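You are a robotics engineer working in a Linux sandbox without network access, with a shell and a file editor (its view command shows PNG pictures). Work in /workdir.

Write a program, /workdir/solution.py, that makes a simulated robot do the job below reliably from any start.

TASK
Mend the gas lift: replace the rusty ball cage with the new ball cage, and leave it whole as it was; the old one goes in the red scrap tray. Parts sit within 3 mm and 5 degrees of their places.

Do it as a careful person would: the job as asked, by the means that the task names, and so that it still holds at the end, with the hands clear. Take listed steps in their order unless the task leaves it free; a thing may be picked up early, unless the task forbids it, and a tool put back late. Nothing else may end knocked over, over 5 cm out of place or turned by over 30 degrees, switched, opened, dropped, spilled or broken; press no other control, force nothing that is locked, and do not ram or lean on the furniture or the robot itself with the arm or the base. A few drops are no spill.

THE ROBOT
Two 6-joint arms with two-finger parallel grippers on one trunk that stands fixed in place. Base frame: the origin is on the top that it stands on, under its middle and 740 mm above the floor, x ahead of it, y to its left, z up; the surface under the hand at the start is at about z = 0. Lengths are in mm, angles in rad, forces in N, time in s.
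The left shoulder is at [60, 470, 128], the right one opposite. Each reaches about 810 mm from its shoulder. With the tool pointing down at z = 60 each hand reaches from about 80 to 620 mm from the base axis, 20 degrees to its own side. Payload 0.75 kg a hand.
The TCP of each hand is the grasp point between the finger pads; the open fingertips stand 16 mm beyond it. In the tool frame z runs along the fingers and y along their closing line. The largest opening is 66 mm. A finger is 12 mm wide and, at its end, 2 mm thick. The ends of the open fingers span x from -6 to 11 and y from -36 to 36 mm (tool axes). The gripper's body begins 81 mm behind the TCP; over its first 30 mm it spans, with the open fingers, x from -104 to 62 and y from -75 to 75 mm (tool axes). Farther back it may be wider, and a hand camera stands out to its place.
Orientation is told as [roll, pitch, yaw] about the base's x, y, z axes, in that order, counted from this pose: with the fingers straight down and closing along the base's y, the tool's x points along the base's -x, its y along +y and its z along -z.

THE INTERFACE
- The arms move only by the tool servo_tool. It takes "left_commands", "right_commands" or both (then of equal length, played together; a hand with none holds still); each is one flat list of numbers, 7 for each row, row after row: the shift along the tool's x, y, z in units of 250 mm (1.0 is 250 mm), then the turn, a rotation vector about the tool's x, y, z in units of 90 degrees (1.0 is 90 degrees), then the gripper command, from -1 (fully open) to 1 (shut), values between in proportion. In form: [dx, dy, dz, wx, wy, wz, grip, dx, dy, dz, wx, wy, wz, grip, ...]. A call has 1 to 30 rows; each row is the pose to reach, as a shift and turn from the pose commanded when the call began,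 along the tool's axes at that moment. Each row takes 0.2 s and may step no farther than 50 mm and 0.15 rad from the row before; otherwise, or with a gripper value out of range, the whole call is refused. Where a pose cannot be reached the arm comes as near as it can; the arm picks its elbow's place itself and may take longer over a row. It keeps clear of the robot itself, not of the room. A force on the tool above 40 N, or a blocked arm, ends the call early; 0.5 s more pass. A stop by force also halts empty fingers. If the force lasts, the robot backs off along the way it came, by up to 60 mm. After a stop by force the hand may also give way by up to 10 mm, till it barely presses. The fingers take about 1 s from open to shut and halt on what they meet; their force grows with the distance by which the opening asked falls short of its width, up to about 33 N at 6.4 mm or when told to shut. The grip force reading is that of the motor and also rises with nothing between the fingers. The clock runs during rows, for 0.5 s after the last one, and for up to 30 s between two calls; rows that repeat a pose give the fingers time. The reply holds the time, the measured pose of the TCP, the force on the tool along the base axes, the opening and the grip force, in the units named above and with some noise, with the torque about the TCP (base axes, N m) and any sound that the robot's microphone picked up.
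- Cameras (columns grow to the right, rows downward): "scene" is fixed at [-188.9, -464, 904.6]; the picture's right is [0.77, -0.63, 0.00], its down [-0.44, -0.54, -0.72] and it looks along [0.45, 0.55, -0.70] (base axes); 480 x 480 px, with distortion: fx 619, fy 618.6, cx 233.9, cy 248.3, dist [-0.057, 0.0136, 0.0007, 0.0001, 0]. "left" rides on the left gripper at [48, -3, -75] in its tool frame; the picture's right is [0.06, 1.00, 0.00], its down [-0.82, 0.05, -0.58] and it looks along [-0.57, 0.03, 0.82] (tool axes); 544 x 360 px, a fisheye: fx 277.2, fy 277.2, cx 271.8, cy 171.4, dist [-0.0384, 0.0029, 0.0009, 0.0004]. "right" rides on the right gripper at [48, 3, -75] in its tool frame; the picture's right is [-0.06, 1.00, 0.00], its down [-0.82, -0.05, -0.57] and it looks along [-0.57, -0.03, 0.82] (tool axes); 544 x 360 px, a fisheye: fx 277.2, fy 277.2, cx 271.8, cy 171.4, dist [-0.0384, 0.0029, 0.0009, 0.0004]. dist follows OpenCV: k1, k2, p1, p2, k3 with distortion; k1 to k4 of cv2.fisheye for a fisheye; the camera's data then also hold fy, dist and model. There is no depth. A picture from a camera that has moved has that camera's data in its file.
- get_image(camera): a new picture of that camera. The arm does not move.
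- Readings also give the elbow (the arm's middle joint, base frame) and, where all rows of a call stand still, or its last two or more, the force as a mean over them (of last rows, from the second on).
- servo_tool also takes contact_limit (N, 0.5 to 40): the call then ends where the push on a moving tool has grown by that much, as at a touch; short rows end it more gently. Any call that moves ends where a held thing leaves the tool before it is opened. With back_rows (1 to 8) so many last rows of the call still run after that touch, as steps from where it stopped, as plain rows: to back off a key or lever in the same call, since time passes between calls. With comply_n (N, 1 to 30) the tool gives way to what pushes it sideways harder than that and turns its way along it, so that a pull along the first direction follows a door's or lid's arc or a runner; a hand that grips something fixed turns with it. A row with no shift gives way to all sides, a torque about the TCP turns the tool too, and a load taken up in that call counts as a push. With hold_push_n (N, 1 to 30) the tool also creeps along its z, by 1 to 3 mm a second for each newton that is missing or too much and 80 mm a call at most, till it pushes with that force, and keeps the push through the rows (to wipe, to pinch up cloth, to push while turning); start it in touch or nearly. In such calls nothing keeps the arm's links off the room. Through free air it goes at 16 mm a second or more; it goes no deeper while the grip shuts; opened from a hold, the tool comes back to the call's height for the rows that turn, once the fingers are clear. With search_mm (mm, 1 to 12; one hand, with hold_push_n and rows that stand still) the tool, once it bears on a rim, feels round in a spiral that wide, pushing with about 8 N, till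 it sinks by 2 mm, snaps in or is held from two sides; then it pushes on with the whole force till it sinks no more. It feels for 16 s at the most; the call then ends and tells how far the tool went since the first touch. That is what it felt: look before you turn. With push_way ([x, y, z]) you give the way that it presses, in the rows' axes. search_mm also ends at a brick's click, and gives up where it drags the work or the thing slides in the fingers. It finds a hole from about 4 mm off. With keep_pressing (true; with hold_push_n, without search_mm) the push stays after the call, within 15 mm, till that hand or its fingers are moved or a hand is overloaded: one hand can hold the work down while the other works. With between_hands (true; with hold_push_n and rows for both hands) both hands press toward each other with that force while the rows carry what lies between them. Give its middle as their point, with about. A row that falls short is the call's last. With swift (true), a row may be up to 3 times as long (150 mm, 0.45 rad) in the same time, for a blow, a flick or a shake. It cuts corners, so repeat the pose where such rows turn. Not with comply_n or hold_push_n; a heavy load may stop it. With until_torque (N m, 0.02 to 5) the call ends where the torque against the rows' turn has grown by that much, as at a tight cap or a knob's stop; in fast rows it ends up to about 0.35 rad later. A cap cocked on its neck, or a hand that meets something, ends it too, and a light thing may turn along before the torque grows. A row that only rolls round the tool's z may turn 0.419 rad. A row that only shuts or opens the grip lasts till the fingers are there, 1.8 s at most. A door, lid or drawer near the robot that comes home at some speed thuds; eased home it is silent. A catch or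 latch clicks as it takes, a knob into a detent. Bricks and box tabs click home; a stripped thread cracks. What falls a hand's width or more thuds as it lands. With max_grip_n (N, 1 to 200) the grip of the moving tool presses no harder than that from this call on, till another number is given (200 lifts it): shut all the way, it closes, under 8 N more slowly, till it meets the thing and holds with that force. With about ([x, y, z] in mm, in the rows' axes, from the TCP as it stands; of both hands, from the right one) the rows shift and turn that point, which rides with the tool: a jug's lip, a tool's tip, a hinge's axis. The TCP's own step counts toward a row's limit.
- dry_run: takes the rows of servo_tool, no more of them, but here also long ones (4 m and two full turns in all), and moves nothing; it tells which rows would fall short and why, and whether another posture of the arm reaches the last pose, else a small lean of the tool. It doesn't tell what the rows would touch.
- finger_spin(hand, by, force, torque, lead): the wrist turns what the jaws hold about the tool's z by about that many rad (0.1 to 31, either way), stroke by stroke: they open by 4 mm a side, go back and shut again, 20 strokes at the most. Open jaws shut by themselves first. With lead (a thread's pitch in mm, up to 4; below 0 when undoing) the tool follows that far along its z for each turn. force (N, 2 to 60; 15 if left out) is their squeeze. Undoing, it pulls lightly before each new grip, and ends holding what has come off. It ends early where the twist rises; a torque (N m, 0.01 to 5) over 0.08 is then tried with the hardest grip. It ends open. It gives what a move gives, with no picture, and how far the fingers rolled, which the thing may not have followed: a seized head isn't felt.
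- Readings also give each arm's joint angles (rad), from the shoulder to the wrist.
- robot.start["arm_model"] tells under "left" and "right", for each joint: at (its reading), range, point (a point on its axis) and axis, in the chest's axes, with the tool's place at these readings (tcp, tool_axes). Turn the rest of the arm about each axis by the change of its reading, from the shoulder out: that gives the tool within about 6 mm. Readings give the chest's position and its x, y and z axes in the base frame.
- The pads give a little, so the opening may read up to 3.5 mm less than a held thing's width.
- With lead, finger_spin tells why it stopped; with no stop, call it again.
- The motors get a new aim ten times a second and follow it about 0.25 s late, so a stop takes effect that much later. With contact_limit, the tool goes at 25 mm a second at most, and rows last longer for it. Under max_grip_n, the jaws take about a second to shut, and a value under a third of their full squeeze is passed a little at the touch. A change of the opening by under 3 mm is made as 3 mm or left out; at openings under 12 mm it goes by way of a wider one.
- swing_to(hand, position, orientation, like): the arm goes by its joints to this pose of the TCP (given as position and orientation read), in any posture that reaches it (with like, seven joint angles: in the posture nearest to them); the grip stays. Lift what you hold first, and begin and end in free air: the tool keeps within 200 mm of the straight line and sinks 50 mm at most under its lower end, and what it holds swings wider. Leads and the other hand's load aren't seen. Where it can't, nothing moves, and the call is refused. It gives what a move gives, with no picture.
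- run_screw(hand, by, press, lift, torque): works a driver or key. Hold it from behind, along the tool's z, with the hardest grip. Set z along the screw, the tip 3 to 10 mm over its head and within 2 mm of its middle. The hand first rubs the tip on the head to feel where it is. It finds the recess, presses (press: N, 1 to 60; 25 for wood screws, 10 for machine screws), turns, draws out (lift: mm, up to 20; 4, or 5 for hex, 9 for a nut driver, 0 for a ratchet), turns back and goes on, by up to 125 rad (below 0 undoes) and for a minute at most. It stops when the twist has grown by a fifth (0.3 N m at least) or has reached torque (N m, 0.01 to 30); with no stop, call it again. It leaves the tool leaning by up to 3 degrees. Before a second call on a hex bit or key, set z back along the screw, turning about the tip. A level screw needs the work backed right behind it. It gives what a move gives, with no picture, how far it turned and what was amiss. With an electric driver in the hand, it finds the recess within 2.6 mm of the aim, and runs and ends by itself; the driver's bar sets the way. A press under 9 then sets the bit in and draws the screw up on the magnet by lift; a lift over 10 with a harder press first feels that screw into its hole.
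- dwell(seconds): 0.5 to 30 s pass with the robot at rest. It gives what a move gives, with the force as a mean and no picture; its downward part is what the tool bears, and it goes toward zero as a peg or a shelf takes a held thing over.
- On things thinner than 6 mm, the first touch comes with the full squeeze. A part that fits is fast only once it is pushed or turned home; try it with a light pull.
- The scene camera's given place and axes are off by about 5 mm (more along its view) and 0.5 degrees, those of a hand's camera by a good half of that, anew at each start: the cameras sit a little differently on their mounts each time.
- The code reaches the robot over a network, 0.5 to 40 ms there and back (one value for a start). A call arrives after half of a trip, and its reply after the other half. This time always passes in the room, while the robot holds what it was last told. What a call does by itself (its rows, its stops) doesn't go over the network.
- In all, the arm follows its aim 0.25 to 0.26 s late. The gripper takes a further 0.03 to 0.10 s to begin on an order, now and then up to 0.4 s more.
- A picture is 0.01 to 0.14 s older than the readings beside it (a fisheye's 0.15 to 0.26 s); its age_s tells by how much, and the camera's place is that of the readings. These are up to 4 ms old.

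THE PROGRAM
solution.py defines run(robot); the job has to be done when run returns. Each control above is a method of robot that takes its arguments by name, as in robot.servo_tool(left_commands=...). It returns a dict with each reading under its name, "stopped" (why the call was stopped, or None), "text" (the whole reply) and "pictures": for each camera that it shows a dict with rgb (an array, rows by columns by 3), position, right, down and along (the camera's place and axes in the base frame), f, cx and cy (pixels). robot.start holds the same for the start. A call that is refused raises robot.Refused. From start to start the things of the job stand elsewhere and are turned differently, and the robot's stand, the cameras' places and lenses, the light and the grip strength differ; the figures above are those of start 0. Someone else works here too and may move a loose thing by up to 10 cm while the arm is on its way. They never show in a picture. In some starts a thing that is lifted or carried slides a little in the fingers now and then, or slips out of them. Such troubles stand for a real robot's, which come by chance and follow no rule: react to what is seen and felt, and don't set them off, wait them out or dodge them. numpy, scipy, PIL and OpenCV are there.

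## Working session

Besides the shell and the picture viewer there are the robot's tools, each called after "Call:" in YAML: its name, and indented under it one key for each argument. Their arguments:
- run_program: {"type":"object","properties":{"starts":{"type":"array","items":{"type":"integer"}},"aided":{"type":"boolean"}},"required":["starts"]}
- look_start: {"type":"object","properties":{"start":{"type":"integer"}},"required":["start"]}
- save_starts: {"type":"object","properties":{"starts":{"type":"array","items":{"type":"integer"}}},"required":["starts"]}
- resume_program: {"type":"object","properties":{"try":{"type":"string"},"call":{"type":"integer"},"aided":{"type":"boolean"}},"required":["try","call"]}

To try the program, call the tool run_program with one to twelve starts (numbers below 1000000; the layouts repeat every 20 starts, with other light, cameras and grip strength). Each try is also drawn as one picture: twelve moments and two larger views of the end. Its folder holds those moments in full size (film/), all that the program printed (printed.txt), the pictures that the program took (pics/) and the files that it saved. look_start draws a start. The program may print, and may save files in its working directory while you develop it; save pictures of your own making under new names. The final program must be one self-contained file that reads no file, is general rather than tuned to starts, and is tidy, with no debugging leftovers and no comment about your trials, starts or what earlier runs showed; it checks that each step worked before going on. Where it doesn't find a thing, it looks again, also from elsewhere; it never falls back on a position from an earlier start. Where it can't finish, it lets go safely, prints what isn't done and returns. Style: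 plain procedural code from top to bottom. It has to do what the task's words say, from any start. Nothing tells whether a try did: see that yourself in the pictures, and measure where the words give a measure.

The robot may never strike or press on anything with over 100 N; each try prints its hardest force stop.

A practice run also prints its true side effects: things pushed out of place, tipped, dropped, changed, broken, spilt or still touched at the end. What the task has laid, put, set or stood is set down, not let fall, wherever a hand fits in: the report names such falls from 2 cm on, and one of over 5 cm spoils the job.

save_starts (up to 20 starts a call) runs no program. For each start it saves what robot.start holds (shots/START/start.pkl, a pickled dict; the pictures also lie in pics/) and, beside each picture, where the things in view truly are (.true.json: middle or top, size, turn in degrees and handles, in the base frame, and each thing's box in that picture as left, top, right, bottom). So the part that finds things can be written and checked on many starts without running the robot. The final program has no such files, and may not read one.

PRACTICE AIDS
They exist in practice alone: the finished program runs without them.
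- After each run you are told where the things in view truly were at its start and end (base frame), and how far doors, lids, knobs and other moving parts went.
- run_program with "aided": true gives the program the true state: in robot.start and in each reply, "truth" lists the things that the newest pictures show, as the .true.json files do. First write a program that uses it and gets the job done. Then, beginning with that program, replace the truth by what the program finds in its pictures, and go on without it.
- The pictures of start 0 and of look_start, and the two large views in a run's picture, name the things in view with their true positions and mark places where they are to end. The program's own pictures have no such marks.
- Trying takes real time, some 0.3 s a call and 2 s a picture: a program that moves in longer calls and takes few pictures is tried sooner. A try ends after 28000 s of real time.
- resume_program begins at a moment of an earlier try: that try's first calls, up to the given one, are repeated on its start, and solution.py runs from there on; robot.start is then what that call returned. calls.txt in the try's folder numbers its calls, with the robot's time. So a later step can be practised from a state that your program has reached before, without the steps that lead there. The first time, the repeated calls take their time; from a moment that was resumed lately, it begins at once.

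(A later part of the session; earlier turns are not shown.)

```bash
cd /workdir && ls && wc -l src/*.py && diff -r src src_v11 | head -200
```

```text
__pycache__
dev
lg.sh
mk.sh
pics
runs
shots
solution.py
src
src_v1
src_v10
src_v11
src_v2
src_v3
src_v4
src_v5
src_v6
src_v7
src_v8
src_v9_capright
start0
v
  257 src/a_base.py
  182 src/b_vision.py
  151 src/c_find.py
  198 src/d_move.py
   89 src/dev.py
  559 src/e_job.py
 1436 total
diff -r src/a_base.py src_v11/a_base.py
56,57c56
< PLATE_TOP = 8
< PLATE = np.array([[x * 56, y * 60.6, PLATE_TOP] for x, y in ((1, 1), (-1, 1), (-1, -1), (1, -1))])
---
> PLATE = np.array([[56, 60.6, 8], [-56, 60.6, 8], [-56, -60.6, 8], [56, -60.6, 8]])
diff -r src/d_move.py src_v11/d_move.py
31c31
<     What stands at or right beside the spare place does not count."""
---
>     What stands at the spare place does not count."""
45c45
<     things = things[np.linalg.norm(things[:, :2] - spare[:2], axis=1) > things[:, 2] + 8]
---
>     things = things[np.linalg.norm(things[:, :2] - spare[:2], axis=1) > 1]
172,174c172,174
< def workable_axes(arm, site, target, dips, headroom, swivels):
<     """The orientations in which the fingertips reach a place with room to spare, plainest first."""
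<     found = []
---
> def choose_axes(arm, site, target, dips, headroom=120, swivels=range(-100, 101, 20)):
>     """The plainest orientation in which the fingertips reach a place with room to spare, or None."""
>     best = -np.inf, None
182,198c182,185
<                 if gap > 8 and overlap < 12:
<                     found.append((4 * overlap + abs(swivel) / 8 + 2 * abs(dip - dips[0]) - min(gap, 30), R))
<     return [R for _, R in sorted(found, key=lambda choice: choice[0])]
< 
< 
< def choose_axes(arm, site, target, dips, headroom=120, swivels=range(-100, 101, 20)):
<     return next(iter(workable_axes(arm, site, target, dips, headroom, swivels)), None)
< 
< 
< def approach(arm, site, part, spot, dip):
<     """Brings the fingers above a loose part, tilted where something stands close by. Gives the tool's axes, or None."""
<     for tilts, swivel in (([0, 15, -15, -30], 100), ([0, 15, -15, 30, -30, -40], 160)):
<         dips, swivels = dip + np.array(tilts), range(-swivel, swivel + 1, 20)
<         for R in workable_axes(arm, site, spot + part.hold * UP, dips, 70, swivels)[:4]:
<             if travel(arm, site, part.point, spot + (part.height + 30) * UP, R):
<                 return R
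<     return None
---
>                 merit = min(gap, 30) - 4 * overlap - abs(swivel) / 8 - 2 * abs(dip - dips[0])
>                 if gap > 8 and overlap < 12 and merit > best[0]:
>                     best = merit, R
>     return best[1]
diff -r src/e_job.py src_v11/e_job.py
139,141d138
<     if part.ring:
<         standing += [(foot, UP) for foot in search(pic, part, at_height(site.centre, PLATE_TOP), 60)
<                      if np.linalg.norm((foot - site.centre)[:2]) < 68 and np.linalg.norm(foot - around) < reach + 30]
220,221c217,219
<             R = approach(arm, site, part, seen, part.dip if axis[2] else 90)
<             if R is None:
---
>             dips = (part.dip if axis[2] else 90) + np.array([0, 15, -15, -30])
>             R = choose_axes(arm, site, seen + part.hold * UP, dips, 70)
>             if R is None or not travel(arm, site, part.point, seen + (part.height + 30) * UP, R):
230,232d227
<     if part.name == 'fibre washer' and site.parts['column'].place is not None:
<         part.place = site.parts['column'].place
<         raise Missed('it is not in sight and may still be inside the column')
```

```bash
cd /workdir && cat mk.sh && cat src/a_base.py && cat src/dev.py
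```

```text
#!/bin/bash
# mk.sh [resume tuple] [experiment.py] -> dev build ; mk.sh final -> clean build
cd /workdir
cat src/a_base.py src/b_vision.py src/c_find.py src/d_move.py src/e_job.py > solution.py
if [ "$1" != final ]; then cat src/dev.py >> solution.py; echo "RESUME = ${1:-None}" >> solution.py; [ -n "$2" ] && cat $2 >> solution.py; fi
python3 -c "import ast;ast.parse(open('solution.py').read())"; wc -l solution.py
"""Replaces the rusty ball cage of the gas lift with the new one, using the right arm and its camera.

Lengths are in mm, in the base frame. A part's foot is the middle of its underside."""
from itertools import islice
from types import SimpleNamespace

import cv2
import numpy as np
from scipy.spatial.transform import Rotation

UP = np.array([0., 0., 1.])

# The arm: its girth, its six moving joints, how far friction lets each trail its aim, how far each gives to the arm's
# weight per mm of lever, and how far each may be misread.
ELBOW_RADIUS, LINK_RADIUS = 58., 35.
JOINTS = [0, 1, 3, 4, 5, 6]
FINE_JOINTS = [0, 2, 4]
PLAY = np.array([3., 17.5, 7., 5., 4.5, 4.]) / 1000
GIVE, BALANCED_LEVER = np.array([0, 7.5e-5, 1.7e-5, 0, 0, 0]), 220
FRICTION = 6.
MISREADING = np.radians([1.5, .5, .8, 3.5, 1.3, 3.])
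DRIFT = np.radians([.25, .25, .3, .4, .4, .4])

# The hand, in tool axes: the middle of the fingertips, a finger's outline and edges, and balls that cover the hand.
HOME_AXES = np.diag([-1., 1., -1.])
FULL_OPENING = 66.
TIP = np.array([2.5, 0., 16.])
FINGER_OUTLINE = np.array([[8.5, -.8, 16], [8.5, 3, 16], [17, 24, -28], [26, 8, -34], [26, 40, -40], [0, 90, -70],
                           [-30, 60, -70], [-33, 6, -65], [-3, -.8, 16]])
FINGER_EDGES = np.array([[[6.7, 0, 16], [-1.7, 0, 16]], [[-2.4, 0, 15], [-19.4, 4.75, -30]],
                         [[7.4, 1.85, 16], [13.4, 16.7, -16]]])
BODY_BALLS = np.array([[x, y, -101, 20] for x in np.linspace(-88, 46, 5) for y in np.linspace(-59, 59, 5)])
FINGER_BALLS = [(0, 6, 12), (22, 6, 14), (40, -25, 22), (45, -60, 25)]
CAMERA_BALLS = [[48, 0, -75, 25]]

# The bench: the robot's trunk (x, y, radius, top), the TCP's height for crossing, and poses to look from (distance and
# azimuth from the shoulder, dip). Counted from the lift: the walls behind it and to its right, and about where the
# leaning leaflet has its near corner, with the edges that meet there.
TRUNK = [[0, 0, 55, 45], [0, 0, 30, 2000]]
CRUISE = 292.
LOOKOUTS = [(435, 58, 90), (430, 38, 90), (340, 70, 60), (400, 78, 90), (330, 58, 90), (330, 30, 90), (330, 80, 105),
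            (300, 50, 105), (260, 25, 105), (220, 5, 105), (400, 8, 90), (330, 30, 60)]
BACK_WALL, SIDE_WALL = 363, -490
LEAFLET_CORNER, LEAFLET_EDGES = np.array([145, -22, 0]), np.array([[0, 300, 0], [137, 0, 265]])
PEG_SEAT = 19
TRAY_SIZE, TRAY_FLOOR, TRAY_RIM = np.array([130, 90]), 4, 20
TRAY_DIPS = [90, 75, 60, 45]
TRAY_RED = np.array([.61, .205, .185]), .125

# Ways up to the height for crossing, plainest first: the angle off the line to the shoulder, the distance to gain from
# the shoulder where the hand is near it, and the hand's turn where it is far.
DETOURS = [(skew, outward, swivel) for outward, swivel in ((260, 0), (330, -40), (400, 40))
           for skew in (0, 20, -20, 40, -40, 60, -60)]

# The lift: its plate, and the profiles (radius, height) of its clamp and of what stays on it.
PLATE_TOP = 8
PLATE = np.array([[x * 56, y * 60.6, PLATE_TOP] for x, y in ((1, 1), (-1, 1), (-1, -1), (1, -1))])
CLAMP = [(36, 9), (36, 60)]
ROD_TOP = 249.5
ROD = [(4, 216), (4, ROD_TOP - 1), (3, ROD_TOP)]
CORE = [[(14, 60), (14, 148)], [(5, 150), (5, 196)], [(11, 200), (11, 212)], [(13, 212), (13, 216)], ROD]

# The loose parts: heights of foot and top on the lift, diameter, profile inside the bevels, radius of the hole, height
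# of the fingertips' hold, and tint. The grey ones are told apart by their brightness against the table's.
GREY = (.32, .33, .35)
PARTS = {
    'cap': (225, 260, 54, [(27, 0), (27, 27.7), (23.1, 35)], 0, 12, GREY),
    'clip': (238, 248, 22, [(10.4, .4), (10.4, 9.6)], 4.3, 2, (.505, .39, .105)),
    'brass washer': (233, 237, 28, [(13.8, .2), (13.8, 3.8)], 4.6, .3, (.445, .38, .175)),
    'column': (73, 233, 50, [(25, 0), (25, 115), (23.1, 159.5)], 4.6, 105, GREY),
    'fibre washer': (226, 229.5, 24, [(11.9, .1), (11.9, 3.4)], 4.6, 1.6, (.565, .23, .205)),
    'race': (222, 226, 26, [(12.8, .2), (12.8, 3.8)], 4.6, .4, GREY),
    'rusty cage': (216, 222, 24, [(11.6, .7), (11.6, 5.3)], 4.6, 2, (.47, .305, .225)),
    'new cage': (216, 222, 24, [(11.6, .7), (11.6, 5.3)], 4.6, 2, GREY),
}
SHADES = {'new cage': (1.4, 4), 'race': (0, 1.4), 'cap': (.9, 3), 'column': (0, .95)}
COVERING = ['cap', 'clip', 'brass washer', 'column', 'fibre washer', 'race']
IN_THE_WAY = {'column': 100, 'cap': 62}
PUSH_FITS = ('clip', 'cap')

# Where the column has little room: its foot's height before and after, and the height of the point to keep on the axis.
COLUMN_NARROWS = [(241, 220, 0), (161, 143, 0), (102, 66, 105)]


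class Trouble(Exception):
    """The job cannot go on."""


class Missed(Exception):
    """A part is not where, or not held as, it should be; the step is worth another try."""


class Slipped(Missed):
    """The held part has left the fingers."""


# ---------------------------------------------------------------- geometry

def unit(v):
    return np.asarray(v, float) / np.linalg.norm(v)


def turn(vector):
    return cv2.Rodrigues(np.asarray(vector, float))[0]


def turn_of(R):
    return Rotation.from_matrix(R).as_rotvec()


def at_height(p, z):
    return np.array([p[0], p[1], z], float)


def level(azimuth):
    return np.array([np.cos(np.radians(azimuth)), np.sin(np.radians(azimuth)), 0.])


def azimuth_of(v):
    return np.degrees(np.arctan2(v[1], v[0]))


def tool_axes(azimuth, dip=90.):
    """The fingers point toward the azimuth and dip below level (degrees); they close on a level line."""
    z = level(azimuth) * np.cos(np.radians(dip)) - UP * np.sin(np.radians(dip))
    y = level(azimuth + 90)
    return np.column_stack([np.cross(y, z), y, z])


# ---------------------------------------------------------------- the arm

def make_arm(robot, hand):
    model, chest = robot.start['arm_model'][hand], np.array(robot.start['chest position'], float)
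    arm = SimpleNamespace(
        robot=robot, hand=hand, zero=np.array(model['at'])[JOINTS], limits=np.array(model['range'])[JOINTS],
        points=np.array(model['point'])[JOINTS] + chest, axes=[unit(model['axis'][j]) for j in JOINTS],
        tcp=np.array(model['tcp']) + chest, tool=Rotation.from_matrix(np.array(model['tool_axes']).T).as_matrix(),
        offset=np.zeros(6), sag=np.zeros(6), way=np.zeros(6), grip=-1., held=None, snapped=False)
    take_reading(arm, robot.start)
    arm.motor, arm.home = arm.q, (arm.p, arm.R)
    camera = robot.start['pictures'][hand]
    arm.eye = arm.R.T @ (camera['position'] - arm.p)
    arm.lens = turn(turn_of(arm.R.T @ np.column_stack([camera['right'], camera['down'], camera['along']])))
    return arm


def forward(arm, q):
    """Place and axes of the TCP, the Jacobian, and the joints' places."""
    R, shift, points, axes = np.eye(3), np.zeros(3), [], []
    for point, axis, angle in zip(arm.points, arm.axes, q - arm.zero):
        points.append(R @ point + shift)
        axes.append(R @ axis)
        Q = turn(axis * angle)
        shift, R = shift + R @ (point - Q @ point), R @ Q
    p, points, axes = R @ arm.tcp + shift, np.array(points), np.array(axes)
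    return p, R @ arm.tool, np.vstack([np.cross(axes, p - points).T, axes.T]), points


def inverse(arm, p, R, q):
    """Motor angles that truly put the TCP there, or None."""
    weight = np.array([1, 1, 1, 200, 200, 200.])
    for _ in range(40):
        p1, R1, J, _ = forward(arm, q + arm.offset)
        miss, J = np.r_[p - p1, turn_of(R @ R1.T)] * weight, J * weight[:, None]
        if np.abs(miss).max() < .02:
            return q
        change = np.linalg.solve(J.T @ J + 25 * np.eye(6), J.T @ miss)
        q = np.clip(q + change * min(1, .3 / np.abs(change).max()), arm.limits[:, 0] + .05, arm.limits[:, 1] - .05)
    return None


def take_reading(arm, reply):
    """Fuses the read pose and joint angles into one set of motor angles."""
    def read(name):
        return np.array(reply[f'{arm.hand}_{name}'], float)
    q = read('joint angles')[JOINTS]
    p, R, J, _ = forward(arm, q)
    read_axes = Rotation.from_euler('xyz', read('orientation')).as_matrix() @ HOME_AXES
    weight = 1 / np.array([.08, .08, .08, .002, .002, .002])
    miss, J = np.r_[read('position') - p, turn_of(read_axes @ R.T)] * weight, J * weight[:, None]
    arm.q = q + np.linalg.solve(J.T @ J + np.eye(6) / .0012 ** 2, J.T @ miss)
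    arm.reply, arm.force, arm.width = reply, read('ft_force'), float(read('gripper_width'))
    arm.snapped |= 'snap' in reply['text']
    set_offset(arm, arm.offset)


def set_offset(arm, offset):
    """The offset is what the true joint angles have beyond the read ones."""
    arm.offset = offset
    arm.p, arm.R, arm.J, _ = forward(arm, arm.q + offset)


def drive(arm, aims):
    """Plays motor aims as rows, with rows put in between long steps. Tells whether they all ran."""
    rows = []
    for start, end in zip([arm.motor] + aims, aims):
        (p0, R0), (p1, R1) = forward(arm, start)[:2], forward(arm, end)[:2]
        count = 1 + int(max(np.linalg.norm(p1 - p0) / 45, np.linalg.norm(turn_of(R0.T @ R1)) / .135))
        rows += [start + (end - start) * k / count for k in range(1, count + 1)]
    for first in range(0, len(rows), 30):
        (p0, R0), numbers = forward(arm, arm.motor)[:2], []
        for arm.motor in rows[first:first + 30]:
            p, R = forward(arm, arm.motor)[:2]
            numbers += [*(R0.T @ (p - p0) / 250), *(turn_of(R0.T @ R) / (np.pi / 2)), arm.grip]
        take_reading(arm, arm.robot.servo_tool(**{f'{arm.hand}_commands': [float(x) for x in numbers]}))
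        if arm.reply['stopped'] or 'approached as far' in arm.reply['text']:
            arm.motor, arm.way = arm.q, np.zeros(6)
            return False
    return True


def centred(arm, q):
    """The motor aims that leave each joint at these angles in the middle of its play."""
    return q + arm.sag + GIVE * (forward(arm, q)[2][2] + BALANCED_LEVER)


def follow(arm, path):
    """Moves along motor angles, leading each joint by its play, and learns how the joints sag."""
    start = arm.q
    ways = np.clip(np.diff([start] + path, axis=0) / .0005, -1, 1)
    aims = [centred(arm, q) + PLAY * way for q, way in zip(path, ways)]
    taut = ways[-1] * np.isin(range(6), FINE_JOINTS)
    first, last = centred(arm, start) + .8 * PLAY * ways[0], centred(arm, path[-1]) + PLAY * taut
    if not drive(arm, [first, *aims, aims[-1], last]):
        return False
    arm.way = taut
    arm.sag = np.clip(arm.sag + np.where((arm.q - start) * ways[-1] > .01, .4, .15) * (path[-1] - arm.q), -.04, .04)
    return True


def nudge(arm, point, shift):
    """Shifts a point of the tool a little, by the three joints with the least play."""
    J = (arm.J[:3] + np.cross(arm.J[3:].T, arm.R @ point).T)[:, FINE_JOINTS]
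    angles = np.zeros(6)
    angles[FINE_JOINTS] = np.linalg.lstsq(J, shift, rcond=.12)[0]
    angles[FINE_JOINTS] *= np.abs(angles[FINE_JOINTS]) * np.linalg.norm(J, axis=0) > .1
    way = np.where(angles == 0, arm.way, np.sign(angles))
    aim, arm.way = arm.motor + angles + .8 * PLAY * (way - arm.way), way
    return drive(arm, [aim])


def set_grip(arm, opening):
    arm.grip = 1 - 2 * min(opening, FULL_OPENING) / FULL_OPENING
    drive(arm, [arm.motor] * 2)


def place_of(arm, point):
    return arm.p + arm.R @ point


def bearing(arm, p):
    """The azimuth of a place as seen from the shoulder."""
    return azimuth_of(p - arm.points[0])


def around_shoulder(arm, distance, azimuth, z):
    return at_height(arm.points[0] + distance * level(azimuth), z)


# ---- dev only
import pickle, time, traceback, copy, functools
np.set_printoptions(precision=1, suppress=True, linewidth=200, floatmode='fixed')
D = SimpleNamespace(n=0, calls=0, arm=None, site=None, log=open('log.txt', 'w'), depth=0, t0=time.time())
def LOG(*a):
    print(f"[{D.calls:4d} {D.arm.reply['clock'] if D.arm else 0:6.1f}]" + ' ' * D.depth, *a, file=D.log, flush=True)
class Counted:
    def __init__(self, robot): self.robot = robot; self.start = robot.start; self.Refused = robot.Refused
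    def __getattr__(self, name):
        def call(**k):
            r = getattr(self.robot, name)(**k); D.calls += 1
            if r.get('stopped'): LOG('STOPPED', r['stopped'])
            extra = [l for l in r['text'].split('\n') if any(w in l for w in ('sound', 'hear', 'approached', 'click', 'thud'))]
            if extra: LOG('TEXT', extra)
            if 'truth' in r and name == 'get_image': D.truth = r['truth']
            return r
        return call
def state():
    a = {k: v for k, v in vars(D.arm).items() if k not in ('robot',)}
    a['reply'] = {k: v for k, v in a['reply'].items() if k not in ('pictures', 'truth')}
    return a, D.site
def wrap(name, before=None, after=None):
    f = globals()[name]
    @functools.wraps(f)
    def g(*a, **k):
        if before: before(*a, **k)
        r = f(*a, **k)
        if after: after(r, *a, **k)
        return r
    globals()[name] = g
def truth_of(words):
    return [(t['name'], t.get('centre'), t.get('tilt')) for t in getattr(D, 'truth', []) if any(w in t['name'] for w in words) and 'arm' not in t['name']]
def after_look(pic, arm):
    D.n += 1; pickle.dump((pic.data, state(), getattr(D, 'truth', None)), open(f'p{D.n:03d}.pkl', 'wb')); LOG(f'look p{D.n:03d} tip', place_of(arm, TIP), 'w', arm.width, [(n[:5], c, t) for n, c, t in truth_of([arm.held.name.split()[0]])] if arm.held else '')
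def before_carry(arm, site, part, deliver):
    D.site = site; pickle.dump((state(), D.n), open(f's_{D.calls}.pkl', 'wb')); LOG('=====', part.name, deliver.__name__, f'real {time.time() - D.t0:.0f}')
def set_site(arm, site): D.arm, D.site = arm, site
wrap('look', after=after_look)
wrap('find_lift', before=set_site)
wrap('carry', before=before_carry)
wrap('calibrate_camera', after=lambda r, arm, pic: LOG('calib', r, arm.eye))
wrap('fit_lift', after=lambda r, arm, *a, **k: LOG(f'fit_lift {r[1]:.2f} moves tip by', (lambda p, R, *_: p + R @ TIP)(*forward(arm, arm.q + r[0][:6])) - place_of(arm, TIP), 'off', np.degrees(r[0][:6]), r[0][6:8]))
wrap('fit_part', after=lambda r, pic, part, foot, *a, **k: (r[2] > .4 and a[0][2] or a[1][0] < 5) and LOG(f'fit_part {part.name} {r[2]:.2f}', r[0], 'd', r[0] - foot, 'tilt', np.degrees(r[1][:2])))
wrap('measure_load', after=lambda r, arm, pic: LOG('load', arm.held.name, arm.held.foot, np.degrees(arm.held.axis[:2])))
wrap('nudge', after=lambda r, arm, point, shift: LOG('  nudge', shift, '->', place_of(arm, point), 'F', arm.force, 'w', arm.width))
wrap('descend', before=lambda arm, point, target, *a: LOG('descend', place_of(arm, point), 'to', target, a, 'F', arm.force), after=lambda r, arm, point, target, *a: LOG('descended', r, 'miss', place_of(arm, point) - target))
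wrap('slide', after=lambda r, arm, point, target, *a, **k: LOG('slide', target, 'miss', place_of(arm, point) - target, 'F', arm.force))
wrap('travel', after=lambda r, arm, site, point, target, R: LOG('travel', r, target, 'miss', place_of(arm, point) - target, np.degrees(turn_of(arm.R @ R.T)), 'sag', arm.sag * 1000))
wrap('set_grip', after=lambda r, arm, w: LOG('grip', w, '->', arm.width, 'tip', place_of(arm, TIP), 'F', arm.force))
wrap('ease', after=lambda r, arm: LOG('ease tip', place_of(arm, TIP), 'F', arm.force))
wrap('share_of', after=lambda r, c, pic, spot, radius: radius < 60 and LOG(f'share_of {r:.2f}', spot))
wrap('spot_tray', after=lambda r, arm, pic: LOG('tray', r[0], f'{r[1]:.2f}'))
wrap('touch_top', after=lambda r, arm, part, top, *a: top[2] < 100 and LOG(f'FELT peg {r[0] - top[2]:.1f} at {r[0]:.1f} tip'))
wrap('feel_top', after=lambda r, arm, site, part, *a: LOG(f'FELT {part.name} {r[1]:.1f} at {r[0]:.1f} tip', place_of(arm, TIP), a))
wrap('identify', after=lambda r, pic, site, part, *a: LOG('identify', part.name, *r))
wrap('has_pale_rim', after=lambda r, pic, site, part, end, axis: LOG('pale rim', r, np.round(100 * np.multiply(*shades(pic, site, part, colours_along(pic, segment(end + 25 * UP - 12 * axis, end + 25 * UP + 12 * axis, 48)))).max())))
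wrap('take_off_on_edge', before=lambda arm, site, part, foot, axis: LOG('TOPPLE on lift', foot, axis))
wrap('fit_leaflet', after=lambda r, pic, site: LOG('leaflet', r[0] - site.centre, r[1][:, 1] * 57))
wrap('topple', before=lambda *a: LOG('TOPPLE'))
wrap('grasp', after=lambda r, arm, part, foot, *a: LOG(f'GRASPED {part.name} w {arm.width} tip-foot', place_of(arm, part.point) - foot))
FL = open('follow.txt', 'w')
def before_follow(arm, path): D.f = (arm.q.copy(), arm.sag.copy(), np.clip(np.diff([arm.q] + path, axis=0) / .0005, -1, 1)[-1], path[-1], len(path), arm.held.name if arm.held else '', getattr(arm, 'play', PLAY).copy())
wrap('follow', before=before_follow, after=lambda r, arm, path: (FL.write(repr((D.calls, r, D.f[4], D.f[5], [x.tolist() for x in (*D.f[:4], arm.q, D.f[6])])) + '\n'), FL.flush()))
DL = open('drive.txt', 'w')
wrap('drive', after=lambda r, arm, aims: (DL.write(repr((D.calls, len(aims), np.round(arm.motor, 5).tolist(), np.round(arm.q, 5).tolist(), np.round(centred(arm, arm.q) - arm.q, 5).tolist(), arm.force.tolist(), list(arm.reply['right_wrist_torque']), np.round(arm.p, 2).tolist(), arm.grip, arm.reply['clock'])) + '\n'), DL.flush()))
_print = print
def print(*a, **k):
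    _print(*a, **k)
    if 'file' not in k: LOG('PRINT', *a)
_run = run
def run(robot):
    robot = Counted(robot)
    if not RESUME and 'fresh' in globals(): return fresh(robot)
    if not RESUME: return _run(robot)
    (a, site), D.n = pickle.load(open(f'/workdir/runs/{RESUME[0]}/s_{RESUME[1]}.pkl', 'rb')); D.calls = RESUME[1]
    vars(site).setdefault('leaflet', (site.centre + [171, 7, 0], np.array([[-.89, 0], [0, 1], [.46, 0]])))
    arm = SimpleNamespace(**a); arm.robot = robot; set_site(arm, site)
    for name, part in site.parts.items():
        vars(part).update({k: v for k, v in vars(make_part(name)).items() if k != 'place'})
    covering = ['cap', 'clip', 'brass washer', 'column', 'fibre washer', 'race']
    steps = [(name, park) for name in covering] + [('rusty cage', scrap)] + [(name, put_on) for name in ['new cage'] + covering[::-1]]
    try:
        if 'experiment' in globals(): return experiment(arm, site)
        for name, deliver in steps[RESUME[2]:RESUME[3]]: carry(arm, site, site.parts[name], deliver)
        if RESUME[3] > 13: withdraw(arm, site)
    except Trouble as t: print('Stopped:', t)
    pickle.dump((state(), D.n), open(f's_{D.calls}.pkl', 'wb'))
```

```bash
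cd /workdir && cat src/d_move.py
```

```text
# ---------------------------------------------------------------- moving about

def obstacles(site):
    """Rows of x, y, radius and top for the upright things that the arm must keep clear of."""
    rows = list(TRUNK)
    if site.centre is not None:
        rows += [[*site.centre[:2], 48, 62], [*site.centre[:2], 14, ROD_TOP]]
        rows += [[*site.centre[:2], part.radius, part.top] for part in site.stack]
    rows += [[*part.place[:2], part.radius, part.place[2] + part.height]
             for part in site.parts.values() if part.place is not None]
    return np.array(rows, float)


def wall_gap(site, X):
    """How far points are in front of the walls and the leaflet."""
    corner, axes = site.leaflet
    leaflet, X = np.linalg.norm(((X - corner) @ axes * [1, -1]).clip(0), axis=-1), X - site.centre
    return np.min([BACK_WALL - X[..., 0], X[..., 1] - SIDE_WALL, leaflet], axis=0)


def hold_height(part):
    """How far above its foot the held part is gripped."""
    return (part.point - part.foot) @ part.axis


def clearance(arm, site, q, with_fingers, spare=np.full(3, np.inf)):
    """The least gap between the room and the forearm and hand, with or without the fingers and their load.

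    What stands at or right beside the spare place does not count."""
    p, R, _, joints = forward(arm, q + arm.offset)
    closed = (FULL_OPENING - arm.width) / 2
    fingers = [[0, side * max(y - closed, 0), z, r] for side in (-1, 1) for y, z, r in FINGER_BALLS]
    hand = [BODY_BALLS, fingers, CAMERA_BALLS] if with_fingers else [BODY_BALLS]
    if with_fingers and arm.held:
        part = arm.held
        heights = np.arange(.8 * part.radius, part.height + 15, 20)
        hand.append([[*(part.foot + part.axis * z), part.radius] for z in heights])
    hand = np.concatenate(hand)
    links = np.r_[np.linspace(joints[2], joints[4], 12), np.linspace(joints[4], p - 110 * R[:, 2], 3)]
    X = np.r_[p + hand[:, :3] @ R.T, links]
    radii = np.r_[hand[:, 3], ELBOW_RADIUS, np.full(len(links) - 1, LINK_RADIUS)]
    things = obstacles(site)
    things = things[np.linalg.norm(things[:, :2] - spare[:2], axis=1) > things[:, 2] + 8]
    beside = np.linalg.norm(X[:, None, :2] - things[:, :2], axis=2) - things[:, 2]
    gaps = np.hypot(beside.clip(0), (X[:, 2:] - things[:, 3]).clip(0)).min(1)
    if site.centre is not None:
        gaps = np.minimum(gaps, wall_gap(site, X))
    return (gaps - radii).min()


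def straight(arm, q, p, R, stride=30.):
    """Motor angles along the straight line from q to a pose, or None. Poses with a straight wrist are skipped."""
    p0, R0 = forward(arm, q + arm.offset)[:2]
    swing = turn_of(R0.T @ R)
    count, path = 1 + int(max(np.linalg.norm(p - p0) / stride, np.linalg.norm(swing) / .09)), []
    for k in range(1, count + 1):
        step = inverse(arm, p0 + (p - p0) * k / count, R0 @ turn(swing * k / count), q)
        if k < count and (abs(q[4]) < .45 if step is None else abs(step[4]) < .15):
            continue
        if step is None or abs(step[3]) > 2.3:
            return None
        q = step
        path.append(q)
    return path


def reaching(arm, p, R):
    """Motor angles for a pose in the arm's usual posture, or None."""
    return inverse(arm, p, R, np.r_[np.radians(bearing(arm, p)), .3, 1.2, 0, 1.5, 0])


def ladder(arm, p, R, skew, outward, swivel):
    """Corners that lead from a pose to the height for crossing: straight up, and on inward where that is out of reach.

    Close to the shoulder they lead outward, or the elbow would swing back too far."""
    cruise, inward = CRUISE + (hold_height(arm.held) if arm.held else 0), -level(bearing(arm, p) + skew)
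    if np.linalg.norm((p - arm.points[0])[:2]) < outward - 20 and p[2] < cruise - 60:
        return [(around_shoulder(arm, outward, bearing(arm, p) + skew, cruise), R)]
    upward = [at_height(p, z) for z in np.arange(cruise, p[2], -30.)]
    slanted = [at_height(p + inward * distance, cruise) for distance in range(20, 300, 20)]
    corners = []
    for choices, axes in ((upward, R), (slanted, turn(np.radians(swivel) * UP) @ R)):
        if p[2] < cruise and not any(corner[2] == cruise for corner, _ in corners):
            corners += islice(((c, axes) for c in choices if reaching(arm, c + 8 * UP, axes) is not None), 1)
    return corners


def route(arm, site, p, R):
    """Motor angles along a clear way to a pose, or None: direct if it is short, else up, across and down."""
    best = min(5, clearance(arm, site, arm.q, False) - 1), None
    for way in [None] * int(np.linalg.norm((p - arm.p)[:2]) < 160) + DETOURS:
        corners = ladder(arm, arm.p, arm.R, *way) + ladder(arm, p, R, *way)[::-1] if way else []
        path, gap = [arm.q], np.inf
        for corner in corners + [(p, R)]:
            sideways = np.linalg.norm((corner[0] - forward(arm, path[-1] + arm.offset)[0])[:2]) > 6
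            leg = straight(arm, path[-1], *corner)
            if leg is None:
                break
            path, gap = path + leg, min(gap, *(clearance(arm, site, q, sideways) for q in leg))
        else:
            if gap > 15:
                return path[1:]
            if gap > best[0]:
                best = gap, path[1:]
    return best[1]


def check_moved(arm, done):
    part = arm.held
    if part and arm.width < part.width - 6:
        arm.held, part.place = None, at_height(place_of(arm, part.foot), 0)
        raise Slipped('it slipped out of the fingers')
    if not done:
        raise Missed('the arm was stopped on its way')


def travel(arm, site, point, target, R):
    """Brings a point of the tool to the target, clear of everything. Tells whether there was a way."""
    path = route(arm, site, target - R @ point, R)
    if path:
        check_moved(arm, follow(arm, path))
    return bool(path)


def must_travel(arm, site, point, target, R):
    if not travel(arm, site, point, target, R):
        raise Trouble(f'there is no clear way to {np.round(target)}')


def slide(arm, point, target, R=None, stride=12.):
    """Brings a point of the tool straight to the target, where the way is known to be clear."""
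    R = arm.R if R is None else R
    path = straight(arm, arm.q, target - R @ point, R, stride)
    if path is None:
        raise Trouble(f'{np.round(target)} is out of reach')
    check_moved(arm, follow(arm, path))


def rise(arm, height):
    slide(arm, TIP, place_of(arm, TIP) + height * UP)


def descend(arm, point, target, press=6., step=2.2):
    """Lowers a point of the tool to the target in short steps, steering it sideways on the way.

    Tells whether it came to bear on something, or snapped in, first. Friction shows in the force, so what counts is
    the force's rise together with the way that the tool owes its commands."""
    free, owed, arm.snapped = [max(arm.force[2], FRICTION)], 0., False
    while True:
        miss, before = target - place_of(arm, point), arm.p[2]
        if miss[2] > -.5:
            return False
        left = max(-miss[2] - min(owed, 1.5), .6)
        down = left / max(round(left / step), 1)
        check_moved(arm, nudge(arm, point, at_height(.7 * miss, -down)))
        sunk = before - arm.p[2]
        owed, push = max(owed + down - sunk, 0), arm.force[2] - max(free[-5:])
        if arm.snapped or sunk < .6 * down and push + owed / 2 > press:
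            return True
        if sunk > .6 * down and push < 2:
            free, owed = free + [arm.force[2]], min(owed, 1)


def ease(arm):
    """Takes the push off the tool without lifting it."""
    arm.way = np.zeros(6)
    drive(arm, [np.where(np.isin(range(6), FINE_JOINTS), centred(arm, arm.q), arm.motor)])


def workable_axes(arm, site, target, dips, headroom, swivels):
    """The orientations in which the fingertips reach a place with room to spare, plainest first."""
    found = []
    for dip in dips:
        for swivel in swivels:
            R = tool_axes(bearing(arm, target) + swivel, dip)
            postures = [reaching(arm, target + z * UP - R @ TIP, R) for z in (0, -12, headroom / 2, headroom)]
            if all(q is not None for q in postures):
                gap = min(clearance(arm, site, q, False) for q in postures)
                overlap = max(-clearance(arm, site, postures[0], True, target), 0)
                if gap > 8 and overlap < 12:
                    found.append((4 * overlap + abs(swivel) / 8 + 2 * abs(dip - dips[0]) - min(gap, 30), R))
    return [R for _, R in sorted(found, key=lambda choice: choice[0])]


def choose_axes(arm, site, target, dips, headroom=120, swivels=range(-100, 101, 20)):
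    return next(iter(workable_axes(arm, site, target, dips, headroom, swivels)), None)


def approach(arm, site, part, spot, dip):
    """Brings the fingers above a loose part, tilted where something stands close by. Gives the tool's axes, or None."""
    for tilts, swivel in (([0, 15, -15, -30], 100), ([0, 15, -15, 30, -30, -40], 160)):
        dips, swivels = dip + np.array(tilts), range(-swivel, swivel + 1, 20)
        for R in workable_axes(arm, site, spot + part.hold * UP, dips, 70, swivels)[:4]:
            if travel(arm, site, part.point, spot + (part.height + 30) * UP, R):
                return R
    return None
```

```bash
cd /workdir && sed -n 1,300p src/e_job.py
```

```text
# ---------------------------------------------------------------- looking about

def make_part(name):
    seat, top, width, profile, hole, hold, colour = PARTS[name]
    column = name == 'column'
    return SimpleNamespace(name=name, seat=seat, top=top, width=width, profile=profile, hole=hole, hold=hold,
                           tint=np.array(colour), radius=profile[0][0], height=profile[-1][1], ring=top - seat < 12,
                           dip=60 if column else 90, point=TIP - [0, 0, 5 * column], place=None)


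def lookouts(arm, site, near=None):
    """Pictures from one place after another: first over a given place and round it, then over the whole table."""
    poses = [(around_shoulder(arm, distance, azimuth, 280), dip) for distance, azimuth, dip in LOOKOUTS]
    if near is not None:
        out, side = level(bearing(arm, near)), level(bearing(arm, near) + 90)
        high = at_height(near, max(near[2] + 70, 170))
        beside = [(high - 70 * out + shift * side, 105) for shift in (70, -70)]
        poses = [(near - 10 * out + 70 * UP, 90), (high, 105)] + beside + poses
    for place, dip in poses:
        R = tool_axes(bearing(arm, place), dip)
        q = reaching(arm, place - R @ TIP, R)
        if q is not None and clearance(arm, site, q, True) > 10 and travel(arm, site, TIP, place, R):
            yield look(arm)


def gaze(pic):
    """The middle and the reach of what a picture shows of the table in front of the fingers."""
    ray = unit(pic.axes @ [0, -.25, 1])
    distance = -pic.eye[2] / ray[2]
    return pic.eye + distance * ray, .75 * distance


def find_lift(arm, site):
    """Calibrates the camera, notes the table's colour, and finds the lift (by its cap and plate) and the leaflet."""
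    for distance, azimuth in ((240, 15), (280, 25), (220, 0)):
        must_travel(arm, site, TIP, around_shoulder(arm, distance, azimuth, 240), tool_axes(azimuth))
        pic = look(arm)
        if calibrate_camera(arm, pic):
            break
    else:
        raise Trouble("the hand's camera does not show the fingers clearly")
    site.table = np.median(tint(pic.rgb[20:120, 170:370]), axis=(0, 1)), .07
    cap = site.parts['cap']
    for distance, azimuth, dip in LOOKOUTS:
        if dip == 90 and travel(arm, site, TIP, around_shoulder(arm, distance, azimuth, 300), tool_axes(azimuth)):
            pic = look(arm)
            for foot in search(pic, cap, at_height(arm.p + 60 * level(azimuth), cap.seat), 160):
                site.centre = at_height(foot, 0)
                site.yaw, site.spread = plate_yaw(pic, site.centre), np.diag(np.r_[MISREADING, 20, 20, .06])
                x, share, spread = fit_lift(arm, pic, site, (36, 8))
                if share > .6:
                    adopt(arm, pic, site, x, spread)
                    site.leaflet = fit_leaflet(pic, site)
                    return
            site.centre = None
    raise Trouble('the gas lift was not found')


def look_at_lift(arm, site):
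    """A picture of the lift, from which the arm's true pose is corrected."""
    pic = look(arm)
    for reaches, needed in (((), .5), ((10,), .5), ((24, 8), .43)):
        x, share, spread = fit_lift(arm, pic, site, reaches)
        if share > needed:
            adopt(arm, pic, site, x, spread)
            return pic
    raise Missed('the lift does not look as it should')


def has_colour(rgb, colour):
    """A colour is a tint and how far from it a pixel may be."""
    return np.linalg.norm(tint(rgb) - colour[0], axis=-1) < colour[1]


def share_of(colour, pic, spot, radius):
    """How much of what shows of a round patch has this colour; all of it if nothing shows."""
    rgb, valid, X = top_view(pic, spot, radius, radius / 16)
    inside = valid & (np.linalg.norm(X - spot, axis=2) < radius)
    return np.mean(has_colour(rgb[inside], colour)) if inside.sum() > 50 else 1.


def shades(pic, site, part, rgb):
    """How bright these colours are against the table, and which are more like the part's than the table's."""
    table = pic.rgb[has_colour(pic.rgb, site.table) & (pic.mask == 0)]
    alike = has_colour(rgb, (part.tint, np.linalg.norm(tint(rgb) - site.table[0], axis=-1)))
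    return rgb.sum(-1) / np.median(table.sum(1)), alike


def spot_under(part, foot, axis):
    """A standing part's foot, or the place on the table under the middle of a lying one."""
    return foot if axis[2] else at_height(foot + part.height / 2 * axis, 0)


def resembles(pic, site, part, foot, axis):
    """Whether the thing at this place has this part's colour, lies on the bench, and belongs to nothing else."""
    spot, top = spot_under(part, foot, axis), foot + part.height * axis
    face = colours_along(pic, circle(top, axis, .7 * part.radius) if axis[2] or part.ring else segment(foot, top, 48))
    darkest, palest = SHADES.get(part.name, (0, np.inf))
    others = [other.place for other in site.parts.values()
              if other is not part and other.ring == part.ring and other.place is not None]
    return (np.linalg.norm(np.median(tint(face), axis=0) - part.tint) < .08
            and darkest < np.percentile(shades(pic, site, part, face)[0], 75) < palest
            and share_of(site.table, pic, spot, 70) > .15 and wall_gap(site, at_height(spot, 0)) > part.radius
            and not (part.name == 'fibre washer' and share_of((part.tint, .08), pic, spot, 40) > .3)
            and all(np.linalg.norm((spot - place)[:2]) > 15 for place in others)
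            and np.linalg.norm((spot - site.centre)[:2]) > CLAMP[0][0])


def has_pale_rim(pic, site, part, end, axis):
    """Whether this end of the lying column has the pale rim that marks its foot."""
    rim = [end + part.radius * turn(angle * axis) @ UP for angle in (-.6, 0, .6)]
    colours = np.array([colours_along(pic, segment(p - 12 * axis, p + 12 * axis, 48)) for p in rim])
    shade, alike = shades(pic, site, part, colours)
    return (alike & (shade > .85)).any(1).all()


def guesses_lying(pic, site, part, around, reach):
    """Feet and axes that a part lying on its side might have, from the patches of its colour and size."""
    rgb, valid, X = top_view(pic, at_height(around, part.radius), reach + part.height, 1.)
    shade, alike = shades(pic, site, part, rgb)
    alike = (alike & valid & (shade < SHADES.get(part.name, (0, np.inf))[1])).astype(np.uint8)
    for operation, size in ((cv2.MORPH_CLOSE, .25), (cv2.MORPH_OPEN, .7)):
        brush = cv2.getStructuringElement(cv2.MORPH_ELLIPSE, [int(size * min(part.width, part.height)) | 1] * 2)
        alike = cv2.morphologyEx(alike, operation, brush)
    for blob in cv2.findContours(alike, cv2.RETR_LIST, cv2.CHAIN_APPROX_SIMPLE)[0]:
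        (column, row), size, angle = cv2.minAreaRect(blob)
        if .65 < max(size) / max(part.width, part.height) < 1.75 and min(size) > 2:
            for yaw in range(0, 360, 180 if part.name == 'column' else 15):
                axis = level(angle + 90 * (size[1] > size[0]) + yaw)
                yield X[0, 0] + [column, row, 0] - part.height / 2 * axis, axis


def identify(pic, site, part, around, reach):
    """The foot and axis of a part that the picture shows within reach of a place, or None twice."""
    levels = [0] + [PEG_SEAT] * (part.name == 'new cage') if part.ring else [0, -4, 4, -8, 8]
    standing = [(foot, UP) for z in levels for foot in search(pic, part, at_height(around, z), reach)]
    if part.ring:
        standing += [(foot, UP) for foot in search(pic, part, at_height(site.centre, PLATE_TOP), 60)
                     if np.linalg.norm((foot - site.centre)[:2]) < 68 and np.linalg.norm(foot - around) < reach + 30]
    lying = [] if part.name == 'cap' else guesses_lying(pic, site, part, around, reach)
    best = -np.inf, None, None
    for guess, axis in [*standing, *lying]:
        spread = (6, 1.5, .02) if part.ring else (6, 6, .02) if axis[2] else (8, 4, .08)
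        foot, tilted, share = fit_part(pic, part, guess, axis, spread, reach=0 if axis[2] else 10)
        merit = share + .1 * axis[2] - np.linalg.norm(foot - around) / 1500
        if share > (.5 if axis[2] or part.ring else .7) and merit > best[0] and resembles(pic, site, part, foot, axis):
            foot = at_height(foot, guess[2]) if part.ring else foot
            best = merit, foot, axis if axis[2] else level(azimuth_of(tilted))
    return best[1:]


def spot_on_edge(pic, site, part):
    """The foot and axis of the lift's topmost ring if it stands on its edge beside the rod, or None twice."""
    best, others = (.62, None, None), lift_solids(site, site.centre)[:-1]
    for azimuth in range(0, 360, 20):
        guess = site.centre + 5.5 * level(azimuth) + (part.seat + part.radius) * UP
        foot, axis, share = fit_part(pic, part, guess, level(azimuth), (2, 1, .2), others, 6)
        face = colours_along(pic, circle(foot + part.height / 2 * axis, axis, .8 * part.radius))
        if share > best[0] and np.mean(has_colour(face, (part.tint, .12))) > .5:
            best = share, foot, axis
    return best[1:]


def spot_tray(arm, pic):
    """The middle of the tray's outline where it covers the most red and the least else, and how much of it is red."""
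    mask_load(arm, pic)
    middle, reach = gaze(pic)
    rgb, valid, X = top_view(pic, at_height(middle, TRAY_RIM), reach, 3)
    evidence, best = np.where(has_colour(rgb, TRAY_RED), 1., -1.) * valid, (None, 0)
    for yaw in range(0, 180, 10):
        shape = cv2.fillConvexPoly(np.zeros((57, 57)), np.int32(cv2.boxPoints(((28.5, 28.5), TRAY_SIZE / 3, yaw))), 1)
        score = cv2.filter2D(evidence, -1, shape / shape.sum(), borderType=cv2.BORDER_CONSTANT)
        if score.max() > best[1]:
            best = at_height(X[score > score.max() - .02].mean(0), TRAY_FLOOR), score.max()
    return best


# ---------------------------------------------------------------- handling the parts

def open_for(arm, part):
    set_grip(arm, part.width + 13)


def topple(arm, part, foot, axis):
    """Pushes over a ring that stands on its edge, with the shut fingertips."""
    start = at_height(foot + (part.height + 20) * axis, max(1.3 * part.radius, part.height + 8))
    set_grip(arm, 0)
    slide(arm, TIP, at_height(start, place_of(arm, TIP)[2]))
    slide(arm, TIP, start)
    slide(arm, TIP, start - (22 + part.height) * axis, stride=4)
    rise(arm, 30)
    open_for(arm, part)


def make_room(arm, site, part):
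    """Moves taller parts away that stand over or close beside a part, and opens the fingers for that part."""
    for name, distance in IN_THE_WAY.items():
        other = site.parts[name]
        if other.height > part.height and part.place is not None and other.place is not None:
            if np.linalg.norm(part.place - other.place) < distance:
                carry(arm, site, other, park)
    open_for(arm, part)


def find_part(arm, site, part):
    """Finds a loose part, lays it flat if it is a ring on its edge, and leaves the fingers above it.

    Gives its foot and axis, and the tool's axes."""
    expected = part.place
    make_room(arm, site, part)
    for pic in lookouts(arm, site, None if expected is None else expected + part.height * UP):
        foot, axis = identify(pic, site, part, *gaze(pic))
        for _ in range(6):
            if foot is None:
                break
            seen = part.place = spot_under(part, foot, axis)
            make_room(arm, site, part)
            R = approach(arm, site, part, seen, part.dip if axis[2] else 90)
            if R is None:
                break
            foot, axis = identify(look(arm), site, part, seen, 45)
            if foot is not None and np.linalg.norm(spot_under(part, foot, axis) - seen) < 10:
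                part.place = spot_under(part, foot, axis)
                if axis[2] or not part.ring:
                    return foot, axis, R
                topple(arm, part, foot, axis)
        part.place = expected
    if part.name == 'fibre washer' and site.parts['column'].place is not None:
        part.place = site.parts['column'].place
        raise Missed('it is not in sight and may still be inside the column')
    raise Trouble(f'the {part.name} was not found within reach')


def touch_top(arm, part, top, press=6.):
    """Lowers the nearly shut fingertips onto a part's top, astride its hole. Gives their height and the posture."""
    set_grip(arm, 14)
    descend(arm, TIP, top - 9 * UP, press)
    height, posture = place_of(arm, TIP)[2], arm.q
    ease(arm)
    open_for(arm, part)
    return height, posture


def hover(arm, site, part):
    """Brings the fingers, opened for a part, above the lift. Gives a picture of it."""
    open_for(arm, part)
    above = at_height(site.centre, max(ROD_TOP, part.top) + 14)
    must_travel(arm, site, TIP, above, tool_axes(bearing(arm, above)))
    return look_at_lift(arm, site)


def feel_top(arm, site, part, press=6.):
    """Feels the height of the lift's top, and how far that is above this part's. The first touch is the reference."""
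    if part.top < ROD_TOP - 5:
        slide(arm, TIP, at_height(site.centre, part.top + 13), tool_axes(bearing(arm, site.centre)))
    height, posture = touch_top(arm, part, at_height(site.centre, part.top), press)
    if site.touch is None:
        if abs(height - part.top) > 7:
            raise Missed('its top is not felt where it is seen')
        site.touch = posture
        return height, 0.
    return height, height - part.top


def grasp(arm, part, foot, axis, R, flat=False, leeway=np.inf):
    """Lowers the open fingers round a part and shuts them; round a flat one, till they touch what it lies on.

    The leeway is how far they may sink below the hold without catching the next part."""
    hold = part.hold * UP if axis[2] else part.height / 2 * axis
    if place_of(arm, part.point)[2] > (foot + hold)[2] + 18:
        slide(arm, part.point, foot + hold + 12 * UP, R)
    if part.name == 'column':
        foot = fit_part(look(arm), part, foot, axis, (4, 3, .005), reach=16)[0]
    target = foot - 14 * UP if flat else foot + hold
    for attempt in range(4):
        if attempt:
            rise(arm, 7)
        if descend(arm, part.point, target):
            ease(arm)
            foot = at_height(foot, place_of(arm, TIP)[2] - .3) if flat else foot
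        if place_of(arm, part.point)[2] > target[2] - leeway:
            break
    set_grip(arm, 0)
    foot = at_height(place_of(arm, part.point) - hold, foot[2])
    part.foot, part.axis, width = arm.R.T @ (foot - arm.p), arm.R.T @ axis, arm.width
    if not -4.5 < width - part.width < 1 or place_of(arm, part.point)[2] < target[2] - leeway:
        open_for(arm, part)
        rise(arm, part.height - part.hold + 20)
        raise Missed(f'the fingers did not shut squarely on it ({width:.1f} mm)')
    arm.held, part.place = part, None


def measure_load(arm, pic):
    """Measures how the held part sits in the fingers: it may have tilted, and a tall one may have slid down."""
    part = arm.held
    foot, axis = place_of(arm, part.foot), arm.R @ part.axis
    best = fit_part(pic, part, foot, axis, (1.5, .8, .03), reach=6)
    if best[2] < (.5 if part.ring else .8):
```

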